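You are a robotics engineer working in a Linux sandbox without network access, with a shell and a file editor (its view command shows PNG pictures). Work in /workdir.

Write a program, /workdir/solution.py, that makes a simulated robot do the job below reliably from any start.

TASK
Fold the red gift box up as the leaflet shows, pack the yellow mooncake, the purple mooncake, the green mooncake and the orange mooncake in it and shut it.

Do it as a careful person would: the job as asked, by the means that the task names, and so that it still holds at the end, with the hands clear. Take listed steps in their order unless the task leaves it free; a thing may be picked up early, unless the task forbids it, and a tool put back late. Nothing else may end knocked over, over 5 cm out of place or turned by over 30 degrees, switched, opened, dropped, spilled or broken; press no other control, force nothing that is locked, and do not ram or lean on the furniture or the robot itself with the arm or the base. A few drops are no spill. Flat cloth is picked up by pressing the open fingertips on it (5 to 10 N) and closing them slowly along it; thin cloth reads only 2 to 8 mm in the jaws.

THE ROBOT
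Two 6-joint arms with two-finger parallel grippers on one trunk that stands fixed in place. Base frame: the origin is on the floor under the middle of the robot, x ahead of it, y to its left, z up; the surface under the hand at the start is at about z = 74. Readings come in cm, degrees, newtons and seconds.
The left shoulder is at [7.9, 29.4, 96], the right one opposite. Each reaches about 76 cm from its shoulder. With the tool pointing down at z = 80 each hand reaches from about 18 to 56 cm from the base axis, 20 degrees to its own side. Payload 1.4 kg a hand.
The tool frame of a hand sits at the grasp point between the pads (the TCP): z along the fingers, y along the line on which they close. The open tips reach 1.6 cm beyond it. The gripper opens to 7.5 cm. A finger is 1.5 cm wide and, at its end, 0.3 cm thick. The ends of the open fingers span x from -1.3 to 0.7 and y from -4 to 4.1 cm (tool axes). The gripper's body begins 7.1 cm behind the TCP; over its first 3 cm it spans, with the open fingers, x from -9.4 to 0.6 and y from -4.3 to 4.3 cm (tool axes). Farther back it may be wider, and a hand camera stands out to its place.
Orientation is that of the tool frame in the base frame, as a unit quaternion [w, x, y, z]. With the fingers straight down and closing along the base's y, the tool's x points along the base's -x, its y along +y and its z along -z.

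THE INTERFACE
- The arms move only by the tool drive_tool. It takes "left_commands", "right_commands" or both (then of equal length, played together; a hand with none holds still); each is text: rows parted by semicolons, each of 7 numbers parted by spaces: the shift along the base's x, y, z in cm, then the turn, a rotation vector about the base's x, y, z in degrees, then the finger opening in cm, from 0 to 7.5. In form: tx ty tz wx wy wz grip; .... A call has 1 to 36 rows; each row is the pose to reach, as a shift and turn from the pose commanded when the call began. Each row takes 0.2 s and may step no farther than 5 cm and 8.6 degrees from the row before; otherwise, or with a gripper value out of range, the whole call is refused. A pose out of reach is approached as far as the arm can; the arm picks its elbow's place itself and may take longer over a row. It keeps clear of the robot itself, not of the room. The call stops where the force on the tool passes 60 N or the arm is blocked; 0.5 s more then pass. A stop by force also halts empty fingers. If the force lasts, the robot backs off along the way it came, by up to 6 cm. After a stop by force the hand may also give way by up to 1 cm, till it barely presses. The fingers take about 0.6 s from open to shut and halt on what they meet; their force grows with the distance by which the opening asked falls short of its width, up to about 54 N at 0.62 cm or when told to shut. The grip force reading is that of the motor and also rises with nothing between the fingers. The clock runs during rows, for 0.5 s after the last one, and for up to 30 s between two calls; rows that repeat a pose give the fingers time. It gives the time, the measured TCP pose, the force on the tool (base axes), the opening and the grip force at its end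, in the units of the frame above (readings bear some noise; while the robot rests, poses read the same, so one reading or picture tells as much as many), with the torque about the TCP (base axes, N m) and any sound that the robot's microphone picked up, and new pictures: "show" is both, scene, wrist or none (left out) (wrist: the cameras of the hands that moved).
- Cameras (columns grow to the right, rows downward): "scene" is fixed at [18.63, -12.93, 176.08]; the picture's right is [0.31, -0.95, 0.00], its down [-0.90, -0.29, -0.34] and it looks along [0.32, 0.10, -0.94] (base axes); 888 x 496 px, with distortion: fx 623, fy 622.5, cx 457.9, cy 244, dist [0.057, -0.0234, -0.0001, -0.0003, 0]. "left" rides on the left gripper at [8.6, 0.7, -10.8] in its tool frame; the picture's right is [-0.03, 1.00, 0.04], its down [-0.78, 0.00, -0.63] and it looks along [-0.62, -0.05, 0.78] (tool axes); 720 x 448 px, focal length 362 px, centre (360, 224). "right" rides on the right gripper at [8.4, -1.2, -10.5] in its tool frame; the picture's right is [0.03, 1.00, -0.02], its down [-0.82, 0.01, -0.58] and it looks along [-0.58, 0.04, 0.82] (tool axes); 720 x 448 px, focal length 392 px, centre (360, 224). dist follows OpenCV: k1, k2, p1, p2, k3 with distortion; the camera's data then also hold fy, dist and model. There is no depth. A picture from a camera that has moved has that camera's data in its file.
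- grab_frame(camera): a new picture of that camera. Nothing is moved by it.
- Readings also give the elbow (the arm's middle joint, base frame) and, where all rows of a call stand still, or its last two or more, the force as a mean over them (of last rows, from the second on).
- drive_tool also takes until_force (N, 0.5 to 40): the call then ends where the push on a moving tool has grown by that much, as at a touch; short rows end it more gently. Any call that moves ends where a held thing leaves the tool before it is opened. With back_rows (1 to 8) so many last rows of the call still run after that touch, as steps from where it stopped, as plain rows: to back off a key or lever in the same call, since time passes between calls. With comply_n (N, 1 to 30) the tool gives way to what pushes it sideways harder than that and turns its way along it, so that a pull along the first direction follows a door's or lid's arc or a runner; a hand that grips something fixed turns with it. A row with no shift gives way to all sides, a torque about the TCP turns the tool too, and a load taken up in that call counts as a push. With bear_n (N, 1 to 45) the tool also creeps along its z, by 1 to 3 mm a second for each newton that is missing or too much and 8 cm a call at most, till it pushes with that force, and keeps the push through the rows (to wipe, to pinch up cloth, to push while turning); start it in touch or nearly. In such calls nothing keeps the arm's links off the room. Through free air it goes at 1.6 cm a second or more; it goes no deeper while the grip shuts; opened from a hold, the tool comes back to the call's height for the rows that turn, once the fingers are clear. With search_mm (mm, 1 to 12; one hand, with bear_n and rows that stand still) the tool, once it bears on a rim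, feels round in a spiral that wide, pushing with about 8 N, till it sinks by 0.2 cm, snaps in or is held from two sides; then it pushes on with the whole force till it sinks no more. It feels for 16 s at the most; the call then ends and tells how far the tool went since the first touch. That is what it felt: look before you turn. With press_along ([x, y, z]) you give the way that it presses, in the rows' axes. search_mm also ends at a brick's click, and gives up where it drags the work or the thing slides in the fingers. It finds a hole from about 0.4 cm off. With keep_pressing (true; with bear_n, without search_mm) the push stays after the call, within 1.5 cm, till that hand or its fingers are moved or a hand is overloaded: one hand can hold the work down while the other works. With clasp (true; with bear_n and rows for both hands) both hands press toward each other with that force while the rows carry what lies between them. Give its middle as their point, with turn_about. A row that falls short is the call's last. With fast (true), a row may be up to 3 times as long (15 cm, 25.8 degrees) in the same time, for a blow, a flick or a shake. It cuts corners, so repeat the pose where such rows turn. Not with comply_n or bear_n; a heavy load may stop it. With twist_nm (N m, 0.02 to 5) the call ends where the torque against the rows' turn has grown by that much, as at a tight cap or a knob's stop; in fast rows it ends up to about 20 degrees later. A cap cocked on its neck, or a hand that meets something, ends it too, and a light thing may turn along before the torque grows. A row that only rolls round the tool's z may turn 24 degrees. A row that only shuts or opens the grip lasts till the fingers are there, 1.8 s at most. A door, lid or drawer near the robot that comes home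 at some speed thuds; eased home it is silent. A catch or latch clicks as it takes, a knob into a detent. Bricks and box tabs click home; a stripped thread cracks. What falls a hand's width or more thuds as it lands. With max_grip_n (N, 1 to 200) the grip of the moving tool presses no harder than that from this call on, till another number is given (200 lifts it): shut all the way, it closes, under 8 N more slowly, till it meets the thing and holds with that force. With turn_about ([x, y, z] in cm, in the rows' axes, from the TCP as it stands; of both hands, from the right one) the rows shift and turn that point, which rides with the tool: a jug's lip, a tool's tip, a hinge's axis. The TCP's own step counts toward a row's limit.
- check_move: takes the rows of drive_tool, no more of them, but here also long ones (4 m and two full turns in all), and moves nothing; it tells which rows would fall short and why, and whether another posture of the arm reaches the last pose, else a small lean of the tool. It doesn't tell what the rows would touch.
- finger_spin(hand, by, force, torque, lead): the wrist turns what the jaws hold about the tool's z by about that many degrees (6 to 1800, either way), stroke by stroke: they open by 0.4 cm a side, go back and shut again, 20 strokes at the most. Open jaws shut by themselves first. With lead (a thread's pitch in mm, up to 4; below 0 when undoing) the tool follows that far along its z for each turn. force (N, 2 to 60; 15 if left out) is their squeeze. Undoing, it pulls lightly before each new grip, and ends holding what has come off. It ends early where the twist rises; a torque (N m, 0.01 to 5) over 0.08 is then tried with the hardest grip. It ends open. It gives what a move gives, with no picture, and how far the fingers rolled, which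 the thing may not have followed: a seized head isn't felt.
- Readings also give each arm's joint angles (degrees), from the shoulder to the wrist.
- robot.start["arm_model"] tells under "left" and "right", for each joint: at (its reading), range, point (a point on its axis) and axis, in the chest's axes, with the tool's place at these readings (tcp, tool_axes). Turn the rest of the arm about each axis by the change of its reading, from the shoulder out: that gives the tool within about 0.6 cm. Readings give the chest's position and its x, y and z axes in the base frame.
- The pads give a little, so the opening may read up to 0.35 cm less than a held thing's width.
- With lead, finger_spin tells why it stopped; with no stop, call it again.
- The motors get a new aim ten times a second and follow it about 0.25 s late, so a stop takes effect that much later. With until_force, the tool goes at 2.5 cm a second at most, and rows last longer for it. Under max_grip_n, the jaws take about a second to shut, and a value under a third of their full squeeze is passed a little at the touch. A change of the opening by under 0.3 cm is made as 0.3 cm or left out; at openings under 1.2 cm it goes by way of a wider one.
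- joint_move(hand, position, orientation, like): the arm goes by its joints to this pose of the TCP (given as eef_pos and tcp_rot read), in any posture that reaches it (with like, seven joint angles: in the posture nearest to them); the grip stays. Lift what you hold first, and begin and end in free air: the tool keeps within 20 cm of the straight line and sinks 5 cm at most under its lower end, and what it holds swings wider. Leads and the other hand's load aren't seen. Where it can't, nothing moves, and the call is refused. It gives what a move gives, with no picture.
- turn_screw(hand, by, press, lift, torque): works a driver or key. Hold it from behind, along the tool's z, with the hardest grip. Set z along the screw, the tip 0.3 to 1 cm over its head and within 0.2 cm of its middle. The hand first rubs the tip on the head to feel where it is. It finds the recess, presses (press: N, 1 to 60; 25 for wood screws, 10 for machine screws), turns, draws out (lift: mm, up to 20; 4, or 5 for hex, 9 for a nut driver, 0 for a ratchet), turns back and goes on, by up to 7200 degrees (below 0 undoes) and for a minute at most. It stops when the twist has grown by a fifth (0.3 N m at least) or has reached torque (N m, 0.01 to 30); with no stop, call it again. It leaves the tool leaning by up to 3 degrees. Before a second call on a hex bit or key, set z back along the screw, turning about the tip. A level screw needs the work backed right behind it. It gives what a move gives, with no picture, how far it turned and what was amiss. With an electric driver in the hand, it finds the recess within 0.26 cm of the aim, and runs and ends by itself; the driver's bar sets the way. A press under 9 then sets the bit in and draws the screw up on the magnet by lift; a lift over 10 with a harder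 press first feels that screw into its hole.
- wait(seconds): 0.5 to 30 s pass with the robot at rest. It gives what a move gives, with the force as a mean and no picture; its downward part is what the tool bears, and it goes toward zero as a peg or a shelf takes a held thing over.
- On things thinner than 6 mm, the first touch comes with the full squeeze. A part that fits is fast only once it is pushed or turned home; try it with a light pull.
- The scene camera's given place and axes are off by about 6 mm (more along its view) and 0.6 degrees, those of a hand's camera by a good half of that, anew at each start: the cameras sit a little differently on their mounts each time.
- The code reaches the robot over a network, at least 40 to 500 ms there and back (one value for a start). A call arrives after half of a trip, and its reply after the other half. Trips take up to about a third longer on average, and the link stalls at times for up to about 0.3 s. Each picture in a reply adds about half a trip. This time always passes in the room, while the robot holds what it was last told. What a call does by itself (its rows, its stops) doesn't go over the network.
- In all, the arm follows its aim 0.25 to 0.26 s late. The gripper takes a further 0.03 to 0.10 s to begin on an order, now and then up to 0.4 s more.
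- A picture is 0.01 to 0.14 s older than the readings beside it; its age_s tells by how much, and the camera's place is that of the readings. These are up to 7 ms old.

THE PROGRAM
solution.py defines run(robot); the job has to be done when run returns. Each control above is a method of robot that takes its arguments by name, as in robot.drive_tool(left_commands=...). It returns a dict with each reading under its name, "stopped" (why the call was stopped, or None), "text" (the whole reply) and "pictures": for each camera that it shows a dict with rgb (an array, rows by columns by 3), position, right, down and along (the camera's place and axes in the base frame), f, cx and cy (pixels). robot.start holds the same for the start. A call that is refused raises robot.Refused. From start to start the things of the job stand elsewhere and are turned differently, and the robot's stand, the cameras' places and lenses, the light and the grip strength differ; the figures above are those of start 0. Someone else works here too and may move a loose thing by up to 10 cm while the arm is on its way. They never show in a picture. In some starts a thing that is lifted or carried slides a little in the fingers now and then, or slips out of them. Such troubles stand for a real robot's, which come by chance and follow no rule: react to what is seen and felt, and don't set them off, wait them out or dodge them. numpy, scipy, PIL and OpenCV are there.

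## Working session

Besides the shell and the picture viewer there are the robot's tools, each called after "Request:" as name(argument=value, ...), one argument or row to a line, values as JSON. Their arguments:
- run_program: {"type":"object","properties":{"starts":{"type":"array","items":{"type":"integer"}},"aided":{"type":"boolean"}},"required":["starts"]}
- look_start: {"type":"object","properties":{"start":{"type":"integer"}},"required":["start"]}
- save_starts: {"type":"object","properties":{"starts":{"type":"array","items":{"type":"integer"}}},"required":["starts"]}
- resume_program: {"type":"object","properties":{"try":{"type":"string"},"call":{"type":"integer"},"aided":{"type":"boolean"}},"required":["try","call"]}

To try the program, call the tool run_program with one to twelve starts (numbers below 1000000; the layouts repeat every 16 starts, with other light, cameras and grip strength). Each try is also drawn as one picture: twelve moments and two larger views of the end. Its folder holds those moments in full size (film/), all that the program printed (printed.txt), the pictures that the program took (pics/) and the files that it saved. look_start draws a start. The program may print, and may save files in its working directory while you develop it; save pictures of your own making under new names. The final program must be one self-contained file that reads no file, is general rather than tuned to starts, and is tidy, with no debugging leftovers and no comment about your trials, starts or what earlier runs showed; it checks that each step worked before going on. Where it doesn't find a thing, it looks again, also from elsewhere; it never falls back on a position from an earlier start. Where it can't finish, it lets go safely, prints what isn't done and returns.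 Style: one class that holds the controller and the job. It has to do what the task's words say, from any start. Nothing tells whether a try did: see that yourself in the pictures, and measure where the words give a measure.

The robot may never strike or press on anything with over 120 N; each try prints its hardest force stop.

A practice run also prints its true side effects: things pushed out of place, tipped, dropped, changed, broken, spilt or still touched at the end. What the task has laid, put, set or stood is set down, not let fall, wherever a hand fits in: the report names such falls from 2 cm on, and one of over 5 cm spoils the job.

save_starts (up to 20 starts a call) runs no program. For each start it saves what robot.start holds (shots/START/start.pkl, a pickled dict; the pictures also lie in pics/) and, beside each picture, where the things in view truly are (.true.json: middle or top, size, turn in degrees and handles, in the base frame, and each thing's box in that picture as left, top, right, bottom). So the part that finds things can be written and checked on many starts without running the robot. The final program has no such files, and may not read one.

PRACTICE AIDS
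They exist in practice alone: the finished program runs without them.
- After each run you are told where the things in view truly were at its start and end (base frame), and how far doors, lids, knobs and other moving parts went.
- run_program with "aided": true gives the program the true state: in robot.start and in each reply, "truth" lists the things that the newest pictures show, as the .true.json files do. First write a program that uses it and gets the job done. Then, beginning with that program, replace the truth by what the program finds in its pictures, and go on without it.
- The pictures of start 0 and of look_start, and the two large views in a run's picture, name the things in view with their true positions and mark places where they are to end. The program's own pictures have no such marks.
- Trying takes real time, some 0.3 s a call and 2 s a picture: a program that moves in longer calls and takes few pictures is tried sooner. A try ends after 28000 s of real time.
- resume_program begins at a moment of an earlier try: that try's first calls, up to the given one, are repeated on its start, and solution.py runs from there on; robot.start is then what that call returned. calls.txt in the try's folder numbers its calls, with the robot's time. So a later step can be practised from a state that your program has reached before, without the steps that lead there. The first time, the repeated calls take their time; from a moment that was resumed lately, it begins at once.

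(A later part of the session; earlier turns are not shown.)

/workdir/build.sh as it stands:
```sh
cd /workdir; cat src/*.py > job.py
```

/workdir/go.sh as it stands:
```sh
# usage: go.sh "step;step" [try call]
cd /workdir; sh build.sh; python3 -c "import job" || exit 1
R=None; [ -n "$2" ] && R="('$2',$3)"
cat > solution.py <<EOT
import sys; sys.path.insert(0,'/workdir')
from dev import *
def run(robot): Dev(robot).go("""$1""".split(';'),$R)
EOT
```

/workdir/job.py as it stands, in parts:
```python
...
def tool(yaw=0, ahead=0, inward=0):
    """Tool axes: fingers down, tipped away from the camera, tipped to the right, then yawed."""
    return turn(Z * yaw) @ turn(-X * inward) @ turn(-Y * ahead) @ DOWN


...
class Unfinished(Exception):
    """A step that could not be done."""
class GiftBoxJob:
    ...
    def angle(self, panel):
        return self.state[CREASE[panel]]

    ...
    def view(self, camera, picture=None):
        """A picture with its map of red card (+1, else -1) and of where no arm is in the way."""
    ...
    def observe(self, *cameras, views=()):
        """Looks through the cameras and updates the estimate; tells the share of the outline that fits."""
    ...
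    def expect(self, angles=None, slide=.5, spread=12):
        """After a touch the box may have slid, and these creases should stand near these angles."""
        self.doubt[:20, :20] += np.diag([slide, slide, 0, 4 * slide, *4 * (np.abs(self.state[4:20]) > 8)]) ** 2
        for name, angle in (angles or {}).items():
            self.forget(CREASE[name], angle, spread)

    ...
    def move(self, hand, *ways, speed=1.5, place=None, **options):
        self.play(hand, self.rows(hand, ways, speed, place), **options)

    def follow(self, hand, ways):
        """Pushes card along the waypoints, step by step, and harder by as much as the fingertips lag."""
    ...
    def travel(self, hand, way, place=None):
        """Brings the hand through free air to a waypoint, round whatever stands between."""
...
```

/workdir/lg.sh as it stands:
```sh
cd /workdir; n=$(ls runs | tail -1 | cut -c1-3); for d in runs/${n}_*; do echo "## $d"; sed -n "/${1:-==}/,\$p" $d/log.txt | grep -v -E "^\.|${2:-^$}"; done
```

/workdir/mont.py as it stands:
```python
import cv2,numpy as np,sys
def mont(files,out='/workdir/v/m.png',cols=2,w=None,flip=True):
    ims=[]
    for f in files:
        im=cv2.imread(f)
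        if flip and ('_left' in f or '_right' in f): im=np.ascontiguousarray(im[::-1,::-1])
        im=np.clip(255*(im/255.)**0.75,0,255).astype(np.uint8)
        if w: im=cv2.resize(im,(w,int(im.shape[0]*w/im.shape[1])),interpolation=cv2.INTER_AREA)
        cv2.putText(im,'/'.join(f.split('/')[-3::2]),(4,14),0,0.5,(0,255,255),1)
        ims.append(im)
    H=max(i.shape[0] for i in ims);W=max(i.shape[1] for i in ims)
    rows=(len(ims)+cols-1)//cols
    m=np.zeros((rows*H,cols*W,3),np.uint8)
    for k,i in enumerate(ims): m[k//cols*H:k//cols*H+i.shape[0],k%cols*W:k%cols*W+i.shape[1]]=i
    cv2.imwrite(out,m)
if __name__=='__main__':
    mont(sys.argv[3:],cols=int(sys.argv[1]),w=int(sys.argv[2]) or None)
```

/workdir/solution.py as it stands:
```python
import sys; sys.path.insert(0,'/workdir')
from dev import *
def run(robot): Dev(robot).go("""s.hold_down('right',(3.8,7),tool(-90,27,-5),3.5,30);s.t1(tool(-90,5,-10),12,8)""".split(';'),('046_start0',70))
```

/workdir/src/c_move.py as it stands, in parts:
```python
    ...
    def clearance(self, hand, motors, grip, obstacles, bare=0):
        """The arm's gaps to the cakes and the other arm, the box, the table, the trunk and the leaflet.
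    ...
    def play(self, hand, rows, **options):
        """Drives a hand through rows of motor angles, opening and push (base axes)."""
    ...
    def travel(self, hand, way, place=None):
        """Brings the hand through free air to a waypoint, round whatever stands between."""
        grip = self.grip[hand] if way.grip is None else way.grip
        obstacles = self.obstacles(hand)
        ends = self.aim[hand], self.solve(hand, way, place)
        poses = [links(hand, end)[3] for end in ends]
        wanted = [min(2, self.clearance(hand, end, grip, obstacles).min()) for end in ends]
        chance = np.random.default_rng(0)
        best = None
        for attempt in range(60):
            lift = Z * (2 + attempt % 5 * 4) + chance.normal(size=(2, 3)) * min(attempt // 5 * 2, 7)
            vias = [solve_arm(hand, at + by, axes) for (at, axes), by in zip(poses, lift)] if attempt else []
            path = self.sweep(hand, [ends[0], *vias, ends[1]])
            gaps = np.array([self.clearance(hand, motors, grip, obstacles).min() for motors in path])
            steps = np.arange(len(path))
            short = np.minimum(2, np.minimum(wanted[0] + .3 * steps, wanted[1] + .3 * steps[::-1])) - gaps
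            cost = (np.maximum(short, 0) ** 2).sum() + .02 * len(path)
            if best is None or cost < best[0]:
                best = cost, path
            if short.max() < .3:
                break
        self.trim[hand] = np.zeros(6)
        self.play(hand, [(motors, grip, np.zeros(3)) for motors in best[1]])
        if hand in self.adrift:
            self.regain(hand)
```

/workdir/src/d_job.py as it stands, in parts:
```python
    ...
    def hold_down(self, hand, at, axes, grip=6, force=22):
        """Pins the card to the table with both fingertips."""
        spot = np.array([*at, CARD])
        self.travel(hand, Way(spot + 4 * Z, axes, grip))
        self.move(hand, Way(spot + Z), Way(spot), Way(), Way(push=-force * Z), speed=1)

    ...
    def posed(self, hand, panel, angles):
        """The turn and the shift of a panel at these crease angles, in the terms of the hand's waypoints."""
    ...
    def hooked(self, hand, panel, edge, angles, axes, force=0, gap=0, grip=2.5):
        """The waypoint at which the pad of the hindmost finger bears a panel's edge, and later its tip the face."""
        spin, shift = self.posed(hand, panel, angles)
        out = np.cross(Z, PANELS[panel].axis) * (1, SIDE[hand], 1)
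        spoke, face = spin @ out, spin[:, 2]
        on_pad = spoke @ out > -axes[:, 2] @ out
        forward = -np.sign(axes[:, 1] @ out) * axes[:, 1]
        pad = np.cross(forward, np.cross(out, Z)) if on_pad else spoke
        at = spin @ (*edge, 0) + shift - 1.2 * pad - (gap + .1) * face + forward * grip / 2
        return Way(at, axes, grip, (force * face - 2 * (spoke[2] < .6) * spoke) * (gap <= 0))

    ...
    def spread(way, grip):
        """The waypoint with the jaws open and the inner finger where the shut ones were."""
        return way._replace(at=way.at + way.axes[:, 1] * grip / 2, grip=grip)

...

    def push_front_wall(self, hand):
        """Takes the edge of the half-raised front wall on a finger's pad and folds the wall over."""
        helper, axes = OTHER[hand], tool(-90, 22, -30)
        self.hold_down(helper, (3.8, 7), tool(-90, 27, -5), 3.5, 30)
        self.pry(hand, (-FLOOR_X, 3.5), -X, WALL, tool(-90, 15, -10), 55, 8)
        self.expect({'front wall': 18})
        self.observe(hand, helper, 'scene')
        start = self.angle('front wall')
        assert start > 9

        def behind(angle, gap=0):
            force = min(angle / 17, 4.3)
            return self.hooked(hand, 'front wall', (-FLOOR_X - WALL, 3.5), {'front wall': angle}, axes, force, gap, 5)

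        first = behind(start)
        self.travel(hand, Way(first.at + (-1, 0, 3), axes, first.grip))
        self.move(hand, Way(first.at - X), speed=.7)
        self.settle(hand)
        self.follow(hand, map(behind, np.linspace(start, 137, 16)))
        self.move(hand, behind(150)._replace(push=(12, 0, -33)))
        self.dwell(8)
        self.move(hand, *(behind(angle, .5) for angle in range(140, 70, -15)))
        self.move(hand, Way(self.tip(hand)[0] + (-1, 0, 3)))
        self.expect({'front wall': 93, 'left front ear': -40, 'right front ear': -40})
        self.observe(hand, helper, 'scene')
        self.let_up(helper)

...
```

Request:
resume_program(
  try="046_start0",
  call=70,
  aided=true,
)

```text
start 0: the program ran to its end; ended at 168 s after 19 calls; force stops 0; side effects: moon box is still touched; picture: runs/047_start0/film.png
truly, at the start (base frame, cm): red gift box middle [41.1, 4.8, 74.2], turned -88.0 degrees; yellow mooncake middle [48.2, 31.4, 75.2], turned -49.0 degrees; red gift box inside top [41.5, 4.8, 74.3], turned -88.0 degrees; purple mooncake middle [59.1, -26.0, 75.2], turned -62.0 degrees; green mooncake middle [50.6, 41.9, 75.2], turned 158.0 degrees; orange mooncake middle [30.7, -20.9, 75.2], turned 83.0 degrees; red gift box right front ear middle [32.0, -7.8, 74.2], turned to -0.0 degrees (shut 90.0, open 0.0); red gift box front wall middle [31.6, 4.5, 74.2], turned to 0.0 degrees (shut 90.0, open 0.0); red gift box left front ear middle [31.3, 16.9, 74.2], turned to -0.0 degrees (shut 90.0, open 0.0); red gift box left wall top middle [40.6, 21.3, 74.2], turned to 0.0 degrees (shut 90.0, open 0.0); red gift box left outer wall middle [40.7, 17.8, 74.2], turned to 0.0 degrees (shut 90.0, open 0.0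); red gift box left inner wall middle [40.5, 24.7, 74.2], turned to 0.0 degrees (shut 90.0, open 0.0); red gift box right outer wall middle [41.5, -8.2, 74.2], turned to 0.0 degrees (shut 90.0, open 0.0); red gift box right wall top middle [41.6, -11.7, 74.2], turned to 0.0 degrees (shut 90.0, open 0.0); red gift box right inner wall middle [41.7, -15.1, 74.2], turned to 0.0 degrees (shut 90.0, open 0.0); red gift box left back ear middle [50.1, 17.4, 74.2], turned to 0.0 degrees (shut 90.0, open 0.0)
truly, at the end (base frame, cm): red gift box middle [48.8, 0.1, 74.2], turned -93.0 degrees; yellow mooncake middle [48.2, 31.4, 75.2], turned -49.0 degrees; red gift box inside top [49.2, 0.0, 74.3], turned -93.0 degrees; purple mooncake middle [59.1, -26.0, 75.2], turned -62.0 degrees; green mooncake middle [50.6, 41.9, 75.2], turned 158.0 degrees; orange mooncake middle [30.7, -20.9, 75.2], turned 83.0 degrees; red gift box right outer wall middle [48.2, -12.9, 74.2], turned to 0.0 degrees (shut 90.0, open 0.0); red gift box right back ear middle [57.0, -12.7, 76.0], turned to 0.0 degrees (shut 90.0, open 0.0); red gift box front wall middle [39.3, 0.5, 74.2], turned to 0.0 degrees (shut 90.0, open 0.0); red gift box back wall middle [57.7, -0.3, 76.1], turned to 37.5 degrees (shut 90.0, open 0.0); red gift box right wall top middle [48.1, -16.4, 74.2], turned to -0.0 degrees (shut 90.0, open 0.0); red gift box right inner wall middle [47.9, -19.8, 74.2], turned to -0.0 degrees (shut 90.0, open 0.0); red gift box right front ear middle [38.8, -11.9, 74.2], turned to 0.0 degrees (shut 90.0, open 0.0); red gift box right lid wing middle [64.8, -11.7, 81.9], turned to 0.0 degrees (shut 90.0, open 0.0); red gift box lid middle [65.1, -0.7, 81.8], turned to -0.2 degrees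 (shut 90.0, open 0.0); red gift box left outer wall middle [49.4, 13.0, 74.2], turned to 0.1 degrees (shut 90.0, open 0.0)
truly, parts that move: red gift box right front ear turns from 90 (shut) to 0 (open) degrees: -0 at the start, -0 to -0 on the way, 0 at the end; red gift box front wall turns from 90 (shut) to 0 (open) degrees: 0 at the start, 0 to 0.1 on the way, 0 at the end; red gift box left front ear turns from 90 (shut) to 0 (open) degrees: -0 at the start, -0 to -0 on the way, 0 at the end; red gift box left wall top turns from 90 (shut) to 0 (open) degrees: 0 at the start, 0 to 0 on the way, -0 at the end; red gift box left outer wall turns from 90 (shut) to 0 (open) degrees: 0 at the start, 0 to 0.2 on the way, 0.1 at the end; red gift box left inner wall turns from 90 (shut) to 0 (open) degrees: 0 at the start, 0 to 0 on the way, -0 at the end; red gift box right outer wall turns from 90 (shut) to 0 (open) degrees: 0 at the start, 0 to 0.1 on the way, 0 at the end; red gift box right wall top turns from 90 (shut) to 0 (open) degrees: 0 at the start, 0 to 0 on the way, -0 at the end
```

```bash
cd /workdir && sh lg.sh == "settle" | cut -c1-150; python3 mont.py 3 480 $(ls runs/047_start0/pics/*left.png | head -3)
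```

```text
## runs/047_start0
== s.hold_down('right',(3.8,7),tool(-90,27,-5),3.5,30) from call 70 t 139.0
== s.t1(tool(-90,5,-10),12,8) from call 72 t 146.9
  74 t1 l -12.6,3.4,1.1 e -0.2,-0.1,-0.2 w3.0   
  78 t1 l -11.4,3.4,0.1 e -1.7,-0.1,-0.2 w3.0   
     F [-5.4, 1.8, 2.0] tilt [ 0.1  3.3 -0.8] z 0.05
  79 t1 l -11.0,3.5,0.3 e 0.4,0.1,0.2 w3.0   
     F [-7.3, -2.8, 7.0] tilt [-1.1  0.2  0.8] z 0.29
  81 t1 l -9.2,3.1,0.9 e 2.2,-0.3,0.8 w3.0   box(48.8 0.1 74.2 -3 t0)
     F [-0.6, -0.6, -1.5] tilt [-1.5 -4.9  1.3] z 0.88
  83 t1 l -4.7,2.1,3.0 e 6.7,-1.3,2.6 w3.0   
     F [-0.8, 0.9, -1.9] tilt [ -4.2 -14.5   3.4] z 2.99
  85 t1 l -4.7,2.2,3.5 e 6.5,-1.2,2.3 w3.0   
     F [-0.5, 0.5, -1.9] tilt [ -3.7 -14.2   3.1] z 3.45
  87 t1 l -4.9,2.7,4.1 e 5.8,-0.7,1.3 w3.0   
     F [0.1, 0.2, -1.9] tilt [ -2.4 -12.    1.7] z 4.05
  89 t1 l -6.7,2.5,7.2 e 0.2,-0.2,0.2 w3.0  arm:0.2 
```

View /workdir/v/m.png

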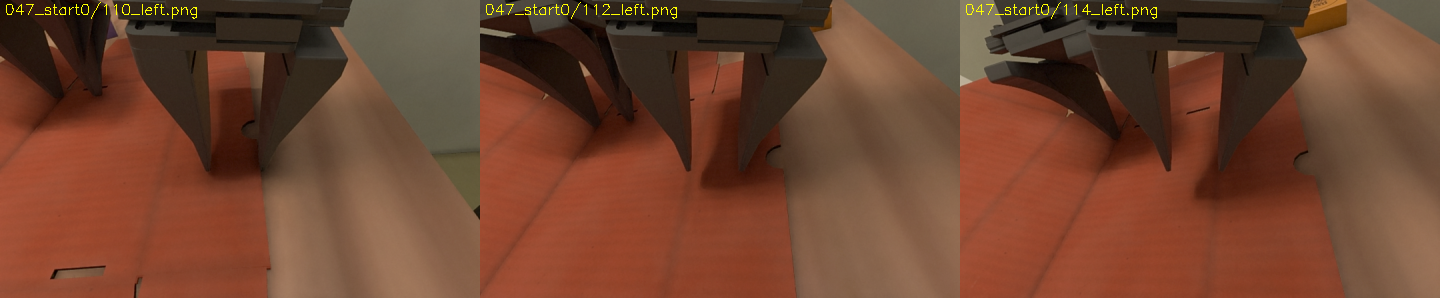

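```bash
cd /workdir && python3 - <<'E'
s=open('src/d_job.py').read()
a=s.index("    def push_front_wall(");b=s.index("        self.follow(hand, map(behind, np.linspace(start, 137, 16)))")
s=s[:a]+'''    def push_front_wall(self, hand):
        """Takes the edge of the front wall on a finger's pad and folds the wall over."""
        helper, axes, pressing, start = OTHER[hand], tool(-90, 22, -30), tool(-90, 27, -5), 22

        def behind(angle, gap=0):
            force = min(angle / 17, 4.3)
            return self.hooked(hand, 'front wall', (-FLOOR_X - WALL, 3.5), {'front wall': angle}, axes, force, gap, 5)

        def on_lid(drop):
            spin, shift = self.posed(helper, 'lid', {'back wall': self.angle('back wall') - drop})
            return Way(spin @ (15.5, 5, CARD + .2) + shift, pressing, 0)

        under = self.spread(Way(np.array([-FLOOR_X - WALL, 3.5, .3]), axes), -6)
        self.travel(hand, Way(under.at + (-1.2, 0, 3), axes, 6))
        self.move(hand, Way(under.at - 1.2 * X), speed=.7)
        self.travel(helper, on_lid(-15))
        self.move(helper, on_lid(0), on_lid(13), speed=.5)
        self.view('scene')
        self.move(hand, Way(under.at + 1.3 * X), speed=.7)
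        self.view(hand)
        self.move(helper, on_lid(0), on_lid(-20), speed=.5)
        self.hold_down(helper, (3.8, 7), pressing, 3.5, 30)
        self.view(hand)
'''+s[b:]
open('src/d_job.py','w').write(s)
E
sh go.sh "s.push_front_wall('left');s.push_back_wall('left',138);s.hold_floor('right');s.fold_ear('left','front');s.fold_ear('left','back');s.raise_side('left')" 046_start0 70
```

```text
(no output)
```

Request:
resume_program(
  try="046_start0",
  call=70,
  aided=true,
)

```text
start 0: the program ran to its end; ended at 154 s after 6 calls; force stops 1, the hardest at 63 N; side effects: moon box lid is still touched; picture: runs/048_start0/film.png
truly, at the start (base frame, cm): red gift box middle [41.1, 4.8, 74.2], turned -88.0 degrees; yellow mooncake middle [48.2, 31.4, 75.2], turned -49.0 degrees; red gift box inside top [41.5, 4.8, 74.3], turned -88.0 degrees; purple mooncake middle [59.1, -26.0, 75.2], turned -62.0 degrees; green mooncake middle [50.6, 41.9, 75.2], turned 158.0 degrees; orange mooncake middle [30.7, -20.9, 75.2], turned 83.0 degrees; red gift box right front ear middle [32.0, -7.8, 74.2], turned to -0.0 degrees (shut 90.0, open 0.0); red gift box front wall middle [31.6, 4.5, 74.2], turned to 0.0 degrees (shut 90.0, open 0.0); red gift box left front ear middle [31.3, 16.9, 74.2], turned to -0.0 degrees (shut 90.0, open 0.0); red gift box left wall top middle [40.6, 21.3, 74.2], turned to 0.0 degrees (shut 90.0, open 0.0); red gift box left outer wall middle [40.7, 17.8, 74.2], turned to 0.0 degrees (shut 90.0, open 0.0); red gift box left inner wall middle [40.5, 24.7, 74.2], turned to 0.0 degrees (shut 90.0, open 0.0); red gift box right outer wall middle [41.5, -8.2, 74.2], turned to 0.0 degrees (shut 90.0, open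 0.0); red gift box right wall top middle [41.6, -11.7, 74.2], turned to 0.0 degrees (shut 90.0, open 0.0); red gift box right inner wall middle [41.7, -15.1, 74.2], turned to 0.0 degrees (shut 90.0, open 0.0); red gift box left back ear middle [50.1, 17.4, 74.2], turned to 0.0 degrees (shut 90.0, open 0.0)
truly, at the end (base frame, cm): red gift box middle [47.8, -0.3, 75.6], turned -87.0 degrees; yellow mooncake middle [48.2, 31.4, 75.2], turned -49.0 degrees; red gift box inside top [48.2, -0.3, 75.7], turned -87.0 degrees; purple mooncake middle [59.1, -26.0, 75.2], turned -62.0 degrees; green mooncake middle [50.6, 41.9, 75.2], turned 158.0 degrees; orange mooncake middle [30.7, -20.9, 75.2], turned 83.0 degrees; red gift box lid middle [65.4, 0.8, 79.4], turned to -0.1 degrees (shut 90.0, open 0.0); red gift box right lid wing middle [66.2, -10.2, 79.5], turned to 0.0 degrees (shut 90.0, open 0.0); red gift box back wall middle [56.9, 0.3, 75.5], turned to 37.0 degrees (shut 90.0, open 0.0); red gift box front wall middle [38.5, -0.9, 77.7], turned to 0.0 degrees (shut 90.0, open 0.0); red gift box right back ear middle [57.5, -12.1, 75.5], turned to 0.0 degrees (shut 90.0, open 0.0); red gift box left front ear middle [37.9, 11.5, 77.7], turned to 0.0 degrees (shut 90.0, open 0.0); red gift box tuck flap middle [73.6, 1.3, 83.1], turned to 0.1 degrees (shut 90.0, open 0.0); red gift box right outer wall middle [48.6, -13.3, 75.6], turned to 0.1 degrees (shut 90.0, open 0.0); red gift box left lid wing middle [64.6, 11.7, 80.2], turned to 20.6 degrees (shut 90.0, open 0.0); red gift box right wall top middle [48.8, -16.7, 75.6], turned to 0.0 degrees (shut 90.0, open 0.0)
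truly, parts that move: red gift box right front ear turns from 90 (shut) to 0 (open) degrees: -0 at the start, -0 to -0 on the way, 0 at the end; red gift box front wall turns from 90 (shut) to 0 (open) degrees: 0 at the start, 0 to 0 on the way, 0 at the end; red gift box left front ear turns from 90 (shut) to 0 (open) degrees: -0 at the start, -0 to -0 on the way, 0 at the end; red gift box left wall top turns from 90 (shut) to 0 (open) degrees: 0 at the start, 0 to 0 on the way, -0 at the end; red gift box left outer wall turns from 90 (shut) to 0 (open) degrees: 0 at the start, 0 to 0.2 on the way, 0.2 at the end; red gift box left inner wall turns from 90 (shut) to 0 (open) degrees: 0 at the start, 0 to 0 on the way, -0 at the end; red gift box right outer wall turns from 90 (shut) to 0 (open) degrees: 0 at the start, 0 to 0.1 on the way, 0.1 at the end; red gift box right wall top turns from 90 (shut) to 0 (open) degrees: 0 at the start, 0 to 0 on the way, 0 at the end
```

```bash
cd /workdir && sh lg.sh == "settle|follow" | cut -c1-150; python3 mont.py 3 480 $(ls runs/048_start0/pics/*.png | head -3)
```

```text
## runs/048_start0
== s.push_front_wall('left') from call 70 t 139.0
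  71 travel l -16.4,4.4,1.8 e 0.1,0.9,-0.0 w6.0  table:0.1 
  72 push_fron l -16.6,4.5,1.4 e -0.1,1.0,2.6 w5.9   
  73 travel r 11.4,4.9,7.4 e -0.1,-0.1,-0.3 w0.0   LIM3 
  74 push_fron r 14.6,4.8,4.5 e 0.1,-0.3,0.1 w0.0   LIM3 box(47.8 -0.3 75.6 3 t12)
   !! {'stopped': 'stopped in row 4 (left hand): the force on the tool passed its limit at 63 N (the readings are from after the stop); the commanded 
  76 push_fron l -16.4,4.3,1.6 e 0.0,0.0,0.0 w6.0   
EXC Unfinished('the left hand was stopped: stopped in row 4 (left hand): the force on the tool passed its limit at 63 N (the readings are from after t
```

View /workdir/v/m.png

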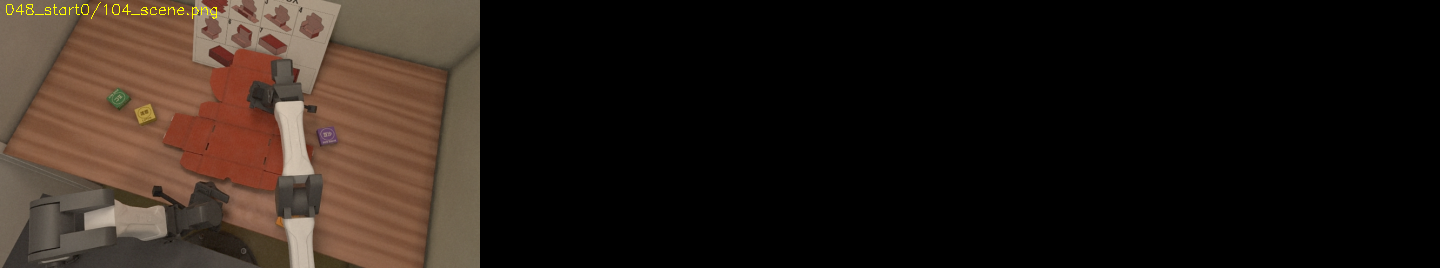

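```bash
cd /workdir && sed -i 's/3.5, .3\]), axes), -6)/3.5, .3]), axes), 6)/' src/d_job.py && sh go.sh "s.push_front_wall('left');s.push_back_wall('left',138);s.hold_floor('right');s.fold_ear('left','front');s.fold_ear('left','back');s.raise_side('left')" 046_start0 70
```

```text
(no output)
```

Request:
resume_program(
  try="046_start0",
  call=70,
  aided=true,
)

```text
start 0: the program ran to its end; ended at 262 s after 52 calls; force stops 1, the hardest at 62 N; side effects: moon box is still touched; moon box lid is still touched; moon box flap is still touched; picture: runs/049_start0/film.png
truly, at the start (base frame, cm): red gift box middle [41.1, 4.8, 74.2], turned -88.0 degrees; yellow mooncake middle [48.2, 31.4, 75.2], turned -49.0 degrees; red gift box inside top [41.5, 4.8, 74.3], turned -88.0 degrees; purple mooncake middle [59.1, -26.0, 75.2], turned -62.0 degrees; green mooncake middle [50.6, 41.9, 75.2], turned 158.0 degrees; orange mooncake middle [30.7, -20.9, 75.2], turned 83.0 degrees; red gift box right front ear middle [32.0, -7.8, 74.2], turned to -0.0 degrees (shut 90.0, open 0.0); red gift box front wall middle [31.6, 4.5, 74.2], turned to 0.0 degrees (shut 90.0, open 0.0); red gift box left front ear middle [31.3, 16.9, 74.2], turned to -0.0 degrees (shut 90.0, open 0.0); red gift box left wall top middle [40.6, 21.3, 74.2], turned to 0.0 degrees (shut 90.0, open 0.0); red gift box left outer wall middle [40.7, 17.8, 74.2], turned to 0.0 degrees (shut 90.0, open 0.0); red gift box left inner wall middle [40.5, 24.7, 74.2], turned to 0.0 degrees (shut 90.0, open 0.0); red gift box right outer wall middle [41.5, -8.2, 74.2], turned to 0.0 degrees (shut 90.0, open 0.0); red gift box right wall top middle [41.6, -11.7, 74.2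], turned to 0.0 degrees (shut 90.0, open 0.0); red gift box right inner wall middle [41.7, -15.1, 74.2], turned to 0.0 degrees (shut 90.0, open 0.0); red gift box left back ear middle [50.1, 17.4, 74.2], turned to 0.0 degrees (shut 90.0, open 0.0)
truly, at the end (base frame, cm): red gift box middle [42.7, -0.5, 74.2], turned -40.0 degrees; yellow mooncake middle [48.2, 31.4, 75.2], turned -49.0 degrees; red gift box inside top [43.0, -0.2, 74.3], turned -40.0 degrees; purple mooncake middle [59.1, -26.0, 75.2], turned -62.0 degrees; green mooncake middle [50.6, 41.9, 75.2], turned 158.0 degrees; orange mooncake middle [30.7, -20.9, 75.2], turned 83.0 degrees; red gift box front wall middle [36.6, -7.8, 74.2], turned to 0.1 degrees (shut 90.0, open 0.0); red gift box right outer wall middle [52.7, -8.9, 74.2], turned to 0.1 degrees (shut 90.0, open 0.0); red gift box right front ear middle [46.1, -15.7, 74.2], turned to 1.0 degrees (shut 90.0, open 0.0); red gift box left back ear middle [36.7, 11.4, 77.0], turned to -7.6 degrees (shut 90.0, open 0.0); red gift box back wall middle [45.8, 3.2, 76.9], turned to 119.8 degrees (shut 90.0, open 0.0); red gift box right wall top middle [55.4, -11.1, 74.2], turned to -0.1 degrees (shut 90.0, open 0.0); red gift box right back ear middle [55.9, -3.3, 77.7], turned to -36.2 degrees (shut 90.0, open 0.0); red gift box lid middle [44.3, 1.4, 85.9], turned to -22.4 degrees (shut 90.0, open 0.0); red gift box right lid wing middle [52.8, -5.8, 86.0], turned to 0.0 degrees (shut 90.0, open 0.0); red gift box left outer wall middle [32.8, 7.8, 74.2], turned to 0.1 degrees (shut 90.0, open 0.0)
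truly, parts that move: red gift box right front ear turns from 90 (shut) to 0 (open) degrees: -0 at the start, -0 to 2.6 on the way, 1 at the end; red gift box front wall turns from 90 (shut) to 0 (open) degrees: 0 at the start, 0 to 13.8 on the way, 0.1 at the end; red gift box left front ear turns from 90 (shut) to 0 (open) degrees: -0 at the start, -0 to -0 on the way, 0 at the end; red gift box left wall top turns from 90 (shut) to 0 (open) degrees: 0 at the start, 0 to 0.3 on the way, 0.3 at the end; red gift box left outer wall turns from 90 (shut) to 0 (open) degrees: 0 at the start, -0.3 to 0.4 on the way, 0.1 at the end; red gift box left inner wall turns from 90 (shut) to 0 (open) degrees: 0 at the start, 0 to 0.3 on the way, 0.3 at the end; red gift box right outer wall turns from 90 (shut) to 0 (open) degrees: 0 at the start, 0 to 3 on the way, 0.1 at the end; red gift box right wall top turns from 90 (shut) to 0 (open) degrees: 0 at the start, -0.1 to 0.8 on the way, -0.1 at the end
```

```bash
cd /workdir && sh lg.sh == "settle|follow" | cut -c1-150
```

```text
## runs/049_start0
== s.push_front_wall('left') from call 70 t 139.0
  72 push_fron l -11.4,3.6,1.7 e -0.1,0.1,-0.1 w6.0   
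  73 travel r 11.3,4.9,7.4 e -0.2,-0.1,-0.3 w0.0   LIM3 
  74 push_fron r 14.4,4.7,4.5 e -0.0,-0.3,0.2 w0.0   LIM3 box(47.8 -0.3 75.4 3 t11)
  76 push_fron l -8.7,3.3,1.8 e 0.2,-0.2,-0.0 w6.0   
  78 push_fron r 11.5,4.8,9.0 e 0.6,-0.2,0.9 w0.0   LIM3 box(47.7 -0.3 75.1 3 t8)
  80 hold_down r 3.1,7.2,-0.6 e -0.7,0.2,-0.9 w3.5   box(48.2 0.0 74.2 1 t0) fw=14
  98 push_fron l -2.2,6.0,0.3 e -2.2,2.5,-3.9 w4.9   
 100 push_fron l -5.8,3.4,6.4 e 0.0,-0.1,0.1 w5.0   
 101 push_fron l -6.6,3.4,9.7 e 0.2,-0.1,0.3 w5.0   
 104 OBS lrs 0.80 -0.1,-1.0,-0.1,-0.4 fw=-5(0) bw=36 lfe=-40?(0) llw=20 rfe=-12?(1) 0.4s
== s.push_back_wall('left',138) from call 105 t 199.2
 106 travel l 13.6,17.9,4.9 e -0.3,-0.1,-0.2 w3.0  leaf:-1.6 LIM3 
 109 push_back l 13.9,8.2,1.9 e -0.1,0.2,-0.2 w3.0  leaf:-1.5 box(48.3 0.0 75.1 1 t4) rfe=3 row=3
 110 push_back l 3.4,6.7,3.5 e 0.2,-0.2,-0.4 w0.0  leaf:-1.1 LIM3 box(47.0 0.2 74.2 4 t0) row=0 bw=118
 111 push_back l 1.5,7.6,1.6 e -1.0,0.7,-1.4 w0.0   lbe=-11 rbe=-11 bw=143
 113 push_back l 9.5,7.0,4.4 e -0.0,-0.1,-0.2 w0.0  leaf:-0.5 LIM3 lbe=-37 rbe=-37 bw=96
 114 push_back l 10.4,18.2,6.3 e -0.1,0.2,-0.1 w0.0  leaf:-0.8 LIM3 
 117 OBS lrs 0.82 0.5,-0.5,-0.2,-0.4 fw=-4 bw=97 lfe=-5? lbe=-36 llw=19 rfe=-7?(1) rbe=-34(-37) 0.7s
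== s.hold_floor('right') from call 118 t 245.5
 119 travel r -1.6,5.6,4.0 e -0.1,0.1,-0.3 w4.0   LIM4 
== s.fold_ear('left','front') from call 120 t 255.1
 121 travel l -0.8,13.0,-0.1 e 7.6,-0.2,5.0 w0.0  card:-2.5 table:-5.4 leaf:-0.5 LIM3 box(42.8 -0.5 74.2 50 t0) lbe=-8 bw=120 lid=-21
   !! {'stopped': 'stopped in row 4 (left hand): the force on the tool passed its limit at 62 N (the readings are from after the stop); the commanded 
 122 fold_ear l 0.2,13.1,0.2 e 0.0,0.0,0.0 w0.0  table:-4.5 
EXC Unfinished('the left hand was stopped: stopped in row 4 (left hand): the force on the tool passed its limit at 62 N (the readings are from after t
```

```bash
cd /workdir && grep -E "^ +8[0-4] " runs/049_start0/log.txt | cut -c1-120; grep -E "follow" runs/041_start0/log.txt | head -5 | cut -c1-120;  python3 mont.py 2 600 $(ls runs/049_start0/pics/*left.png | head -2)
```

```text
  80 hold_down r 3.1,7.2,-0.6 e -0.7,0.2,-0.9 w3.5   box(48.2 0.0 74.2 1 t0) fw=14
  82 follow l -9.8,3.8,2.1 e -0.2,0.3,-0.4 w5.0 F2.4  fw=8
  83 follow l -7.7,2.7,5.0 e 1.5,-0.8,1.7 w5.0 F3.0  fw=-0
  84 follow l -8.2,2.8,4.7 e 0.6,-0.7,0.8 w5.0 F0.4  
  82 follow l -9.5,3.5,1.8 e 0.3,-0.0,0.1 w5.1 F2.0  
  83 follow l -9.3,3.5,2.7 e 0.3,-0.0,0.1 w5.1 F1.5  fw=22
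  84 follow l -9.2,3.5,3.3 e -0.0,-0.0,-0.1 w5.1 F1.2  fw=26
  85 follow l -9.1,3.5,3.8 e -0.5,-0.0,-0.4 w5.1 F0.6  fw=29
  86 follow l -8.8,3.5,4.3 e -0.7,-0.0,-0.5 w5.1 F1.4  fw=35
```

View /workdir/v/m.png

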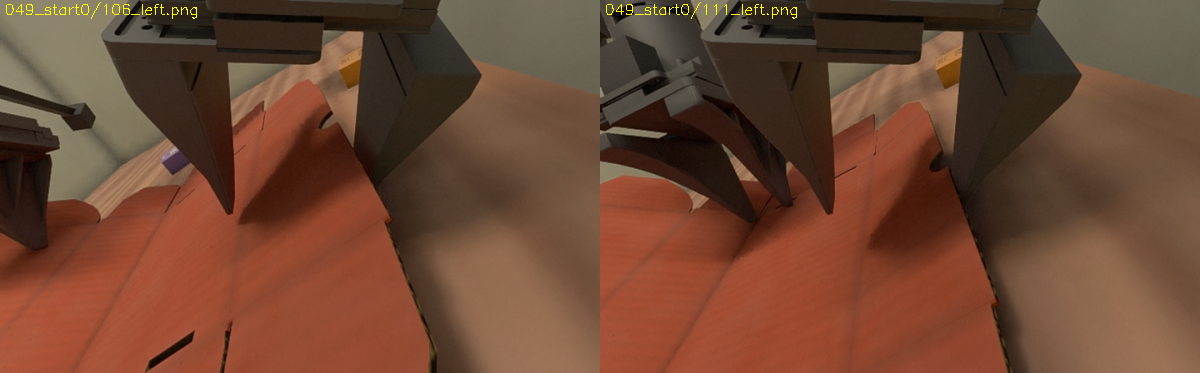

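```bash
cd /workdir && python3 - <<'E'
s=open('src/d_job.py').read()
s=s.replace("at = spin @ (*edge, 0) + shift - 1.2 * pad - (gap + .1) * face + forward * grip / 2",
"depth = np.interp(spoke @ out, (.25, .7), (1.2, 2))\n        at = spin @ (*edge, 0) + shift - depth * pad - (gap + .1) * face + forward * grip / 2")
s=s.replace("""        self.view('scene')
        self.move(hand, Way(under.at + 1.3 * X), speed=.7)
        self.view(hand)
""","""        self.move(hand, Way(under.at + 1.6 * X), speed=.7)
""").replace("""3.5, 30)
        self.view(hand)
""","""3.5, 30)
        self.expect({'front wall': 15}, spread=5)
        self.observe(hand, helper, 'scene')
""").replace("axes, force, gap, 5)","axes, force, gap, 6 - min(angle, 60) / 60)")
open('src/d_job.py','w').write(s)
s=open('src/c_move.py').read()
s=s.replace("""        self.trim[hand] = np.zeros(6)
        self.play(hand, [(motors, grip, np.zeros(3)) for motors in best[1]])""","""        if min(self.clearance(hand, motors, grip, obstacles)[[0, 2, 3]].min() for motors in best[1][len(best[1]) // 3:]) < -1:
            raise Unfinished(f'the {hand} hand has no free way')
        self.trim[hand] = np.zeros(6)
        self.play(hand, [(motors, grip, np.zeros(3)) for motors in best[1]])""")
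open('src/c_move.py','w').write(s)
E
sh go.sh "s.push_front_wall('left');assert s.angle('front wall')>80;s.push_back_wall('left',138);s.hold_floor('right');s.fold_ear('left','front');s.fold_ear('left','back');s.raise_side('left')" 046_start0 70
```

```text
(no output)
```

Request:
resume_program(
  try="046_start0",
  call=70,
  aided=true,
)

```text
start 0: the program ran to its end; ended at 345 s after 103 calls; force stops 0; side effects: moon box is still touched; picture: runs/050_start0/film.png
truly, at the start (base frame, cm): red gift box middle [41.1, 4.8, 74.2], turned -88.0 degrees; yellow mooncake middle [48.2, 31.4, 75.2], turned -49.0 degrees; red gift box inside top [41.5, 4.8, 74.3], turned -88.0 degrees; purple mooncake middle [59.1, -26.0, 75.2], turned -62.0 degrees; green mooncake middle [50.6, 41.9, 75.2], turned 158.0 degrees; orange mooncake middle [30.7, -20.9, 75.2], turned 83.0 degrees; red gift box right front ear middle [32.0, -7.8, 74.2], turned to -0.0 degrees (shut 90.0, open 0.0); red gift box front wall middle [31.6, 4.5, 74.2], turned to 0.0 degrees (shut 90.0, open 0.0); red gift box left front ear middle [31.3, 16.9, 74.2], turned to -0.0 degrees (shut 90.0, open 0.0); red gift box left wall top middle [40.6, 21.3, 74.2], turned to 0.0 degrees (shut 90.0, open 0.0); red gift box left outer wall middle [40.7, 17.8, 74.2], turned to 0.0 degrees (shut 90.0, open 0.0); red gift box left inner wall middle [40.5, 24.7, 74.2], turned to 0.0 degrees (shut 90.0, open 0.0); red gift box right outer wall middle [41.5, -8.2, 74.2], turned to 0.0 degrees (shut 90.0, open 0.0); red gift box right wall top middle [41.6, -11.7, 74.2], turned to 0.0 degrees (shut 90.0, open 0.0); red gift box right inner wall middle [41.7, -15.1, 74.2], turned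 to 0.0 degrees (shut 90.0, open 0.0); red gift box left back ear middle [50.1, 17.4, 74.2], turned to 0.0 degrees (shut 90.0, open 0.0)
truly, at the end (base frame, cm): red gift box middle [47.7, 0.5, 74.2], turned -89.0 degrees; yellow mooncake middle [48.2, 31.4, 75.2], turned -49.0 degrees; red gift box inside top [48.1, 0.5, 74.3], turned -89.0 degrees; purple mooncake middle [59.1, -26.0, 75.2], turned -62.0 degrees; orange mooncake middle [30.7, -20.9, 75.2], turned 83.0 degrees; red gift box right outer wall middle [47.9, -12.5, 74.2], turned to 0.1 degrees (shut 90.0, open 0.0); red gift box front wall middle [41.4, 0.4, 77.3], turned to 90.4 degrees (shut 90.0, open 0.0); red gift box left lid wing middle [55.6, 11.6, 86.8], turned to 15.1 degrees (shut 90.0, open 0.0); red gift box right front ear middle [39.5, -11.2, 77.2], turned to -44.7 degrees (shut 90.0, open 0.0); red gift box back wall middle [54.7, 0.6, 77.3], turned to 80.0 degrees (shut 90.0, open 0.0); red gift box right wall top middle [48.0, -16.0, 74.2], turned to -0.2 degrees (shut 90.0, open 0.0); red gift box right back ear middle [55.7, -11.6, 77.0], turned to -18.0 degrees (shut 90.0, open 0.0); red gift box left back ear middle [51.8, 10.7, 77.7], turned to 77.3 degrees (shut 90.0, open 0.0); red gift box right inner wall middle [48.0, -19.4, 74.2], turned to 0.2 degrees (shut 90.0, open 0.0); red gift box left front ear middle [41.4, 12.7, 77.2], turned to 4.8 degrees (shut 90.0, open 0.0); red gift box right lid wing middle [56.6, -10.4, 86.7], turned to 0.0 degrees (shut 90.0, open 0.0)
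truly, parts that move: red gift box right front ear turns from 90 (shut) to 0 (open) degrees: -0 at the start, -78.9 to 1.3 on the way, -44.7 at the end; red gift box front wall turns from 90 (shut) to 0 (open) degrees: 0 at the start, 0 to 161.5 on the way, 90.4 at the end; red gift box left front ear turns from 90 (shut) to 0 (open) degrees: -0 at the start, -78.9 to 23.9 on the way, 4.8 at the end; red gift box left wall top turns from 90 (shut) to 0 (open) degrees: 0 at the start, -0.2 to 0.3 on the way, 0.3 at the end; red gift box left outer wall turns from 90 (shut) to 0 (open) degrees: 0 at the start, -0.5 to 0.7 on the way, 0.7 at the end; red gift box left inner wall turns from 90 (shut) to 0 (open) degrees: 0 at the start, -0.1 to 0 on the way, -0 at the end; red gift box right outer wall turns from 90 (shut) to 0 (open) degrees: 0 at the start, 0 to 3.6 on the way, 0.1 at the end; red gift box right wall top turns from 90 (shut) to 0 (open) degrees: 0 at the start, -0.2 to 0.7 on the way, -0.2 at the end
```

```bash
cd /workdir && sh lg.sh == "settle|follow" | cut -c1-150
```

```text
## runs/050_start0
== s.push_front_wall('left') from call 70 t 139.0
  72 push_fron l -11.4,3.6,1.7 e -0.1,0.1,-0.1 w6.0   
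  73 travel r 11.4,4.9,7.4 e -0.2,-0.1,-0.2 w0.0   LIM3 
  74 push_fron r 14.5,4.7,4.5 e 0.0,-0.3,0.2 w0.0   LIM3 box(47.8 -0.3 75.4 3 t11)
  75 push_fron l -8.3,3.3,1.9 e 0.2,-0.2,0.1 w6.0   
  76 push_fron r 11.0,4.9,8.4 e 0.1,-0.1,0.4 w0.0   LIM3 
  78 hold_down r 3.2,7.2,-0.6 e -0.6,0.2,-0.9 w3.5   box(48.3 0.1 74.2 1 t0) fw=16
  81 OBS lrs 0.77 0.0,-1.0,-0.1,-0.3 fw=13(16) bw=36 llw=20 0.1s
  98 push_fron l 0.1,3.9,1.9 e 0.1,0.4,-2.2 w5.0   rfe=-77 lfe=-77 fw=161
 100 push_fron l -5.9,3.5,6.3 e -0.0,0.0,-0.0 w5.2   rfe=-45 lfe=-45 fw=96
 101 push_fron l -6.9,3.6,9.4 e -0.0,0.1,0.1 w5.2   
 104 OBS lrs 0.78 -0.1,-0.9,-0.1,-0.2 fw=96 bw=36 lfe=-40?(-45) llw=20? rfe=-43 0.5s
== assert s.angle('front wall')>80 from call 105 t 199.6
== s.push_back_wall('left',138) from call 105 t 199.6
 106 travel l 13.7,17.9,4.9 e -0.2,-0.0,-0.2 w3.1  leaf:-1.9 LIM3 
 109 push_back l 13.9,8.1,1.9 e -0.1,0.1,-0.2 w3.1  leaf:-1.8 box(48.7 0.2 75.1 -2 t5) row=4
 110 push_back l 3.4,6.7,3.4 e 0.2,-0.2,-0.4 w0.0  leaf:-1.3 LIM3 box(47.5 0.5 74.2 1 t0) row=0 bw=117 llw=15
 111 push_back l 2.2,7.8,1.2 e -0.3,0.9,-1.8 w0.0   lbe=-10 rbe=-10 bw=142 lid=1
 113 push_back l 9.6,7.0,4.7 e 0.1,-0.1,0.2 w0.0  leaf:-0.7 LIM3 lbe=-18 rbe=-18 bw=89
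 114 push_back l 10.4,18.3,6.6 e -0.1,0.3,-0.1 w0.0  leaf:-1.2 LIM3 
 117 OBS lrs 0.89 -0.1,-0.7,-0.0,-0.5 fw=96 bw=89 lfe=-45 lbe=-18 llw=14 rfe=-43 rbe=-49(-18) 0.7s
== s.hold_floor('right') from call 118 t 246.4
 119 travel r -0.5,5.9,3.7 e -0.5,0.4,-0.6 w4.0  card:0.5 
== s.fold_ear('left','front') from call 120 t 256.2
 121 travel l -11.4,11.0,7.8 e -0.6,0.5,-0.5 w0.0  leaf:-0.8 LIM3 
 122 fold_ear l -11.1,10.7,3.0 e -0.4,0.2,-0.3 w0.0   
 136 fold_ear l -5.3,13.6,1.7 e -1.3,-0.1,-0.7 w0.0   
 137 fold_ear l -5.1,15.5,5.9 e 0.2,-0.1,0.2 w0.0   lfe=5
 140 OBS lrs 0.78 -0.5,-0.9,-0.0,-0.2 fw=94 bw=88 lfe=76?(5) lbe=-20 llw=13 rfe=-43? rbe=-46(-18) 0.2s
== s.fold_ear('left','back') from call 140 t 287.0
 141 travel l 10.1,17.7,4.6 e -0.4,0.1,-0.1 w0.0  leaf:-0.0 LIM3 
 142 fold_ear l 10.5,12.3,2.5 e -0.0,-0.3,-0.2 w0.0  leaf:-0.4 LIM3 
 156 fold_ear l 4.4,12.5,2.8 e 0.7,-0.0,0.3 w0.0   lbe=77
 157 fold_ear l 4.6,14.5,6.9 e 0.2,-0.0,0.0 w0.0   
 160 OBS lrs 0.77 -0.4,-0.6,-0.0,-0.3 fw=95 bw=80 lfe=76? lbe=77 llw=14 rfe=-39(-45) rbe=-47 0.3s
== s.raise_side('left') from call 160 t 318.0
 162 pry l -0.1,22.7,1.3 e -0.1,0.1,-0.1 w3.0   
 165 pry l 0.5,20.9,0.2 e 0.5,2.0,-0.2 w3.0   
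 166 pry l 0.5,20.9,0.4 e -0.1,-0.0,0.1 w3.0   
 168 pry l -0.6,10.5,11.3 e -1.1,0.4,-1.9 w3.0   fw=90
 170 pry l 1.0,12.0,14.6 e 0.4,0.2,0.5 w3.0   
 173 OBS lrs 0.73 -0.3,-0.7,0.0,-0.2 fw=95(90) bw=80 lfe=76?(5) lbe=78 llw=12(15) low=3 lwt=-5? rfe=-36(-45) rbe=-48?(-18) 0.6s
```

```bash
cd /workdir && grep -E "^ +1(2[2-9]|3[0-5]|4[2-9]|5[0-5]) " runs/050_start0/log.txt | cut -c1-120; ls runs/050_start0/film | tr '\n' ' '; python3 mont.py 3 520 $(ls runs/050_start0/pics/*.png | tail -9 | head -3)
```

```text
 122 fold_ear l -11.1,10.7,3.0 e -0.4,0.2,-0.3 w0.0   
 123 follow l -9.7,12.3,2.6 e -0.2,0.2,-0.3 w0.0 F0.0  lfe=-40
 124 follow l -8.3,12.7,2.8 e 0.1,-0.3,-0.0 w0.0 F0.0  lfe=-22
 125 follow l -7.2,13.1,2.6 e 0.0,-0.5,-0.0 w0.0 F0.1  lfe=-6
 126 follow l -6.0,13.6,2.5 e 0.1,-0.4,-0.0 w0.0 F0.3  lfe=11
 127 follow l -5.4,13.7,2.3 e -0.1,-0.3,-0.1 w0.0 F0.4  lfe=22
 128 follow l -5.2,13.7,2.1 e -0.7,-0.0,-0.3 w0.0 F0.5  
 129 follow l -5.2,13.7,1.8 e -1.5,0.4,-0.6 w0.0 F1.3  
 130 follow l -5.6,13.4,1.9 e -2.8,1.0,-0.6 w0.0 F2.7  
 131 follow l -6.0,13.3,2.0 e -3.8,1.5,-0.5 w0.0 F4.9  
 132 follow l -6.5,13.1,2.1 e -4.7,2.5,-0.4 w0.0 F6.4  
 133 follow l -7.6,11.7,2.3 e -5.7,2.5,-0.2 w0.0 F6.5  
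 134 follow l -8.0,10.9,2.3 e -5.6,3.0,-0.2 w0.0 F5.9  
 142 fold_ear l 10.5,12.3,2.5 e -0.0,-0.3,-0.2 w0.0  leaf:-0.4 LIM3 
 143 follow l 7.8,13.3,2.6 e -0.2,-0.2,-0.2 w0.0 F0.1 leaf:-0.1 lbe=-3
 144 follow l 7.1,13.7,2.7 e 0.2,-0.0,-0.0 w0.0 F0.1  lbe=6
 145 follow l 6.1,13.6,2.6 e 0.2,0.0,-0.0 w0.0 F0.3  lbe=19
 146 follow l 5.2,13.4,2.5 e 0.1,0.0,-0.1 w0.0 F0.7  lbe=30
 147 follow l 3.8,12.7,2.5 e -0.4,-0.2,-0.1 w0.0 F1.1  lbe=49
 148 follow l 3.0,12.2,2.4 e -0.5,-0.0,-0.1 w0.0 F0.7  lbe=60
 149 follow l 2.6,11.5,2.4 e -0.4,0.0,-0.2 w0.0 F0.4  lbe=71
 150 follow l 2.4,10.8,2.3 e -0.3,0.2,-0.3 w0.0 F0.3  lbe=81
 151 follow l 1.9,9.6,2.3 e -0.6,-0.1,-0.2 w0.0 F0.6  lbe=96
 152 follow l 2.1,8.7,2.4 e -0.5,-0.1,-0.1 w0.0 F0.7  lbe=107 bw=86
 153 follow l 2.5,7.5,2.7 e -0.3,-0.3,0.2 w0.0 F1.0  lbe=120 bw=83
 154 follow l 3.1,6.6,2.9 e -0.1,-0.3,0.4 w0.0 F0.9  lbe=132 bw=81
00_134s.png 01_152s.png 02_163s.png 03_182s.png 04_196s.png 05_222s.png 06_239s.png 07_256s.png 08_286s.png 09_303s.png 10_336s.png 11_345s.png 
```

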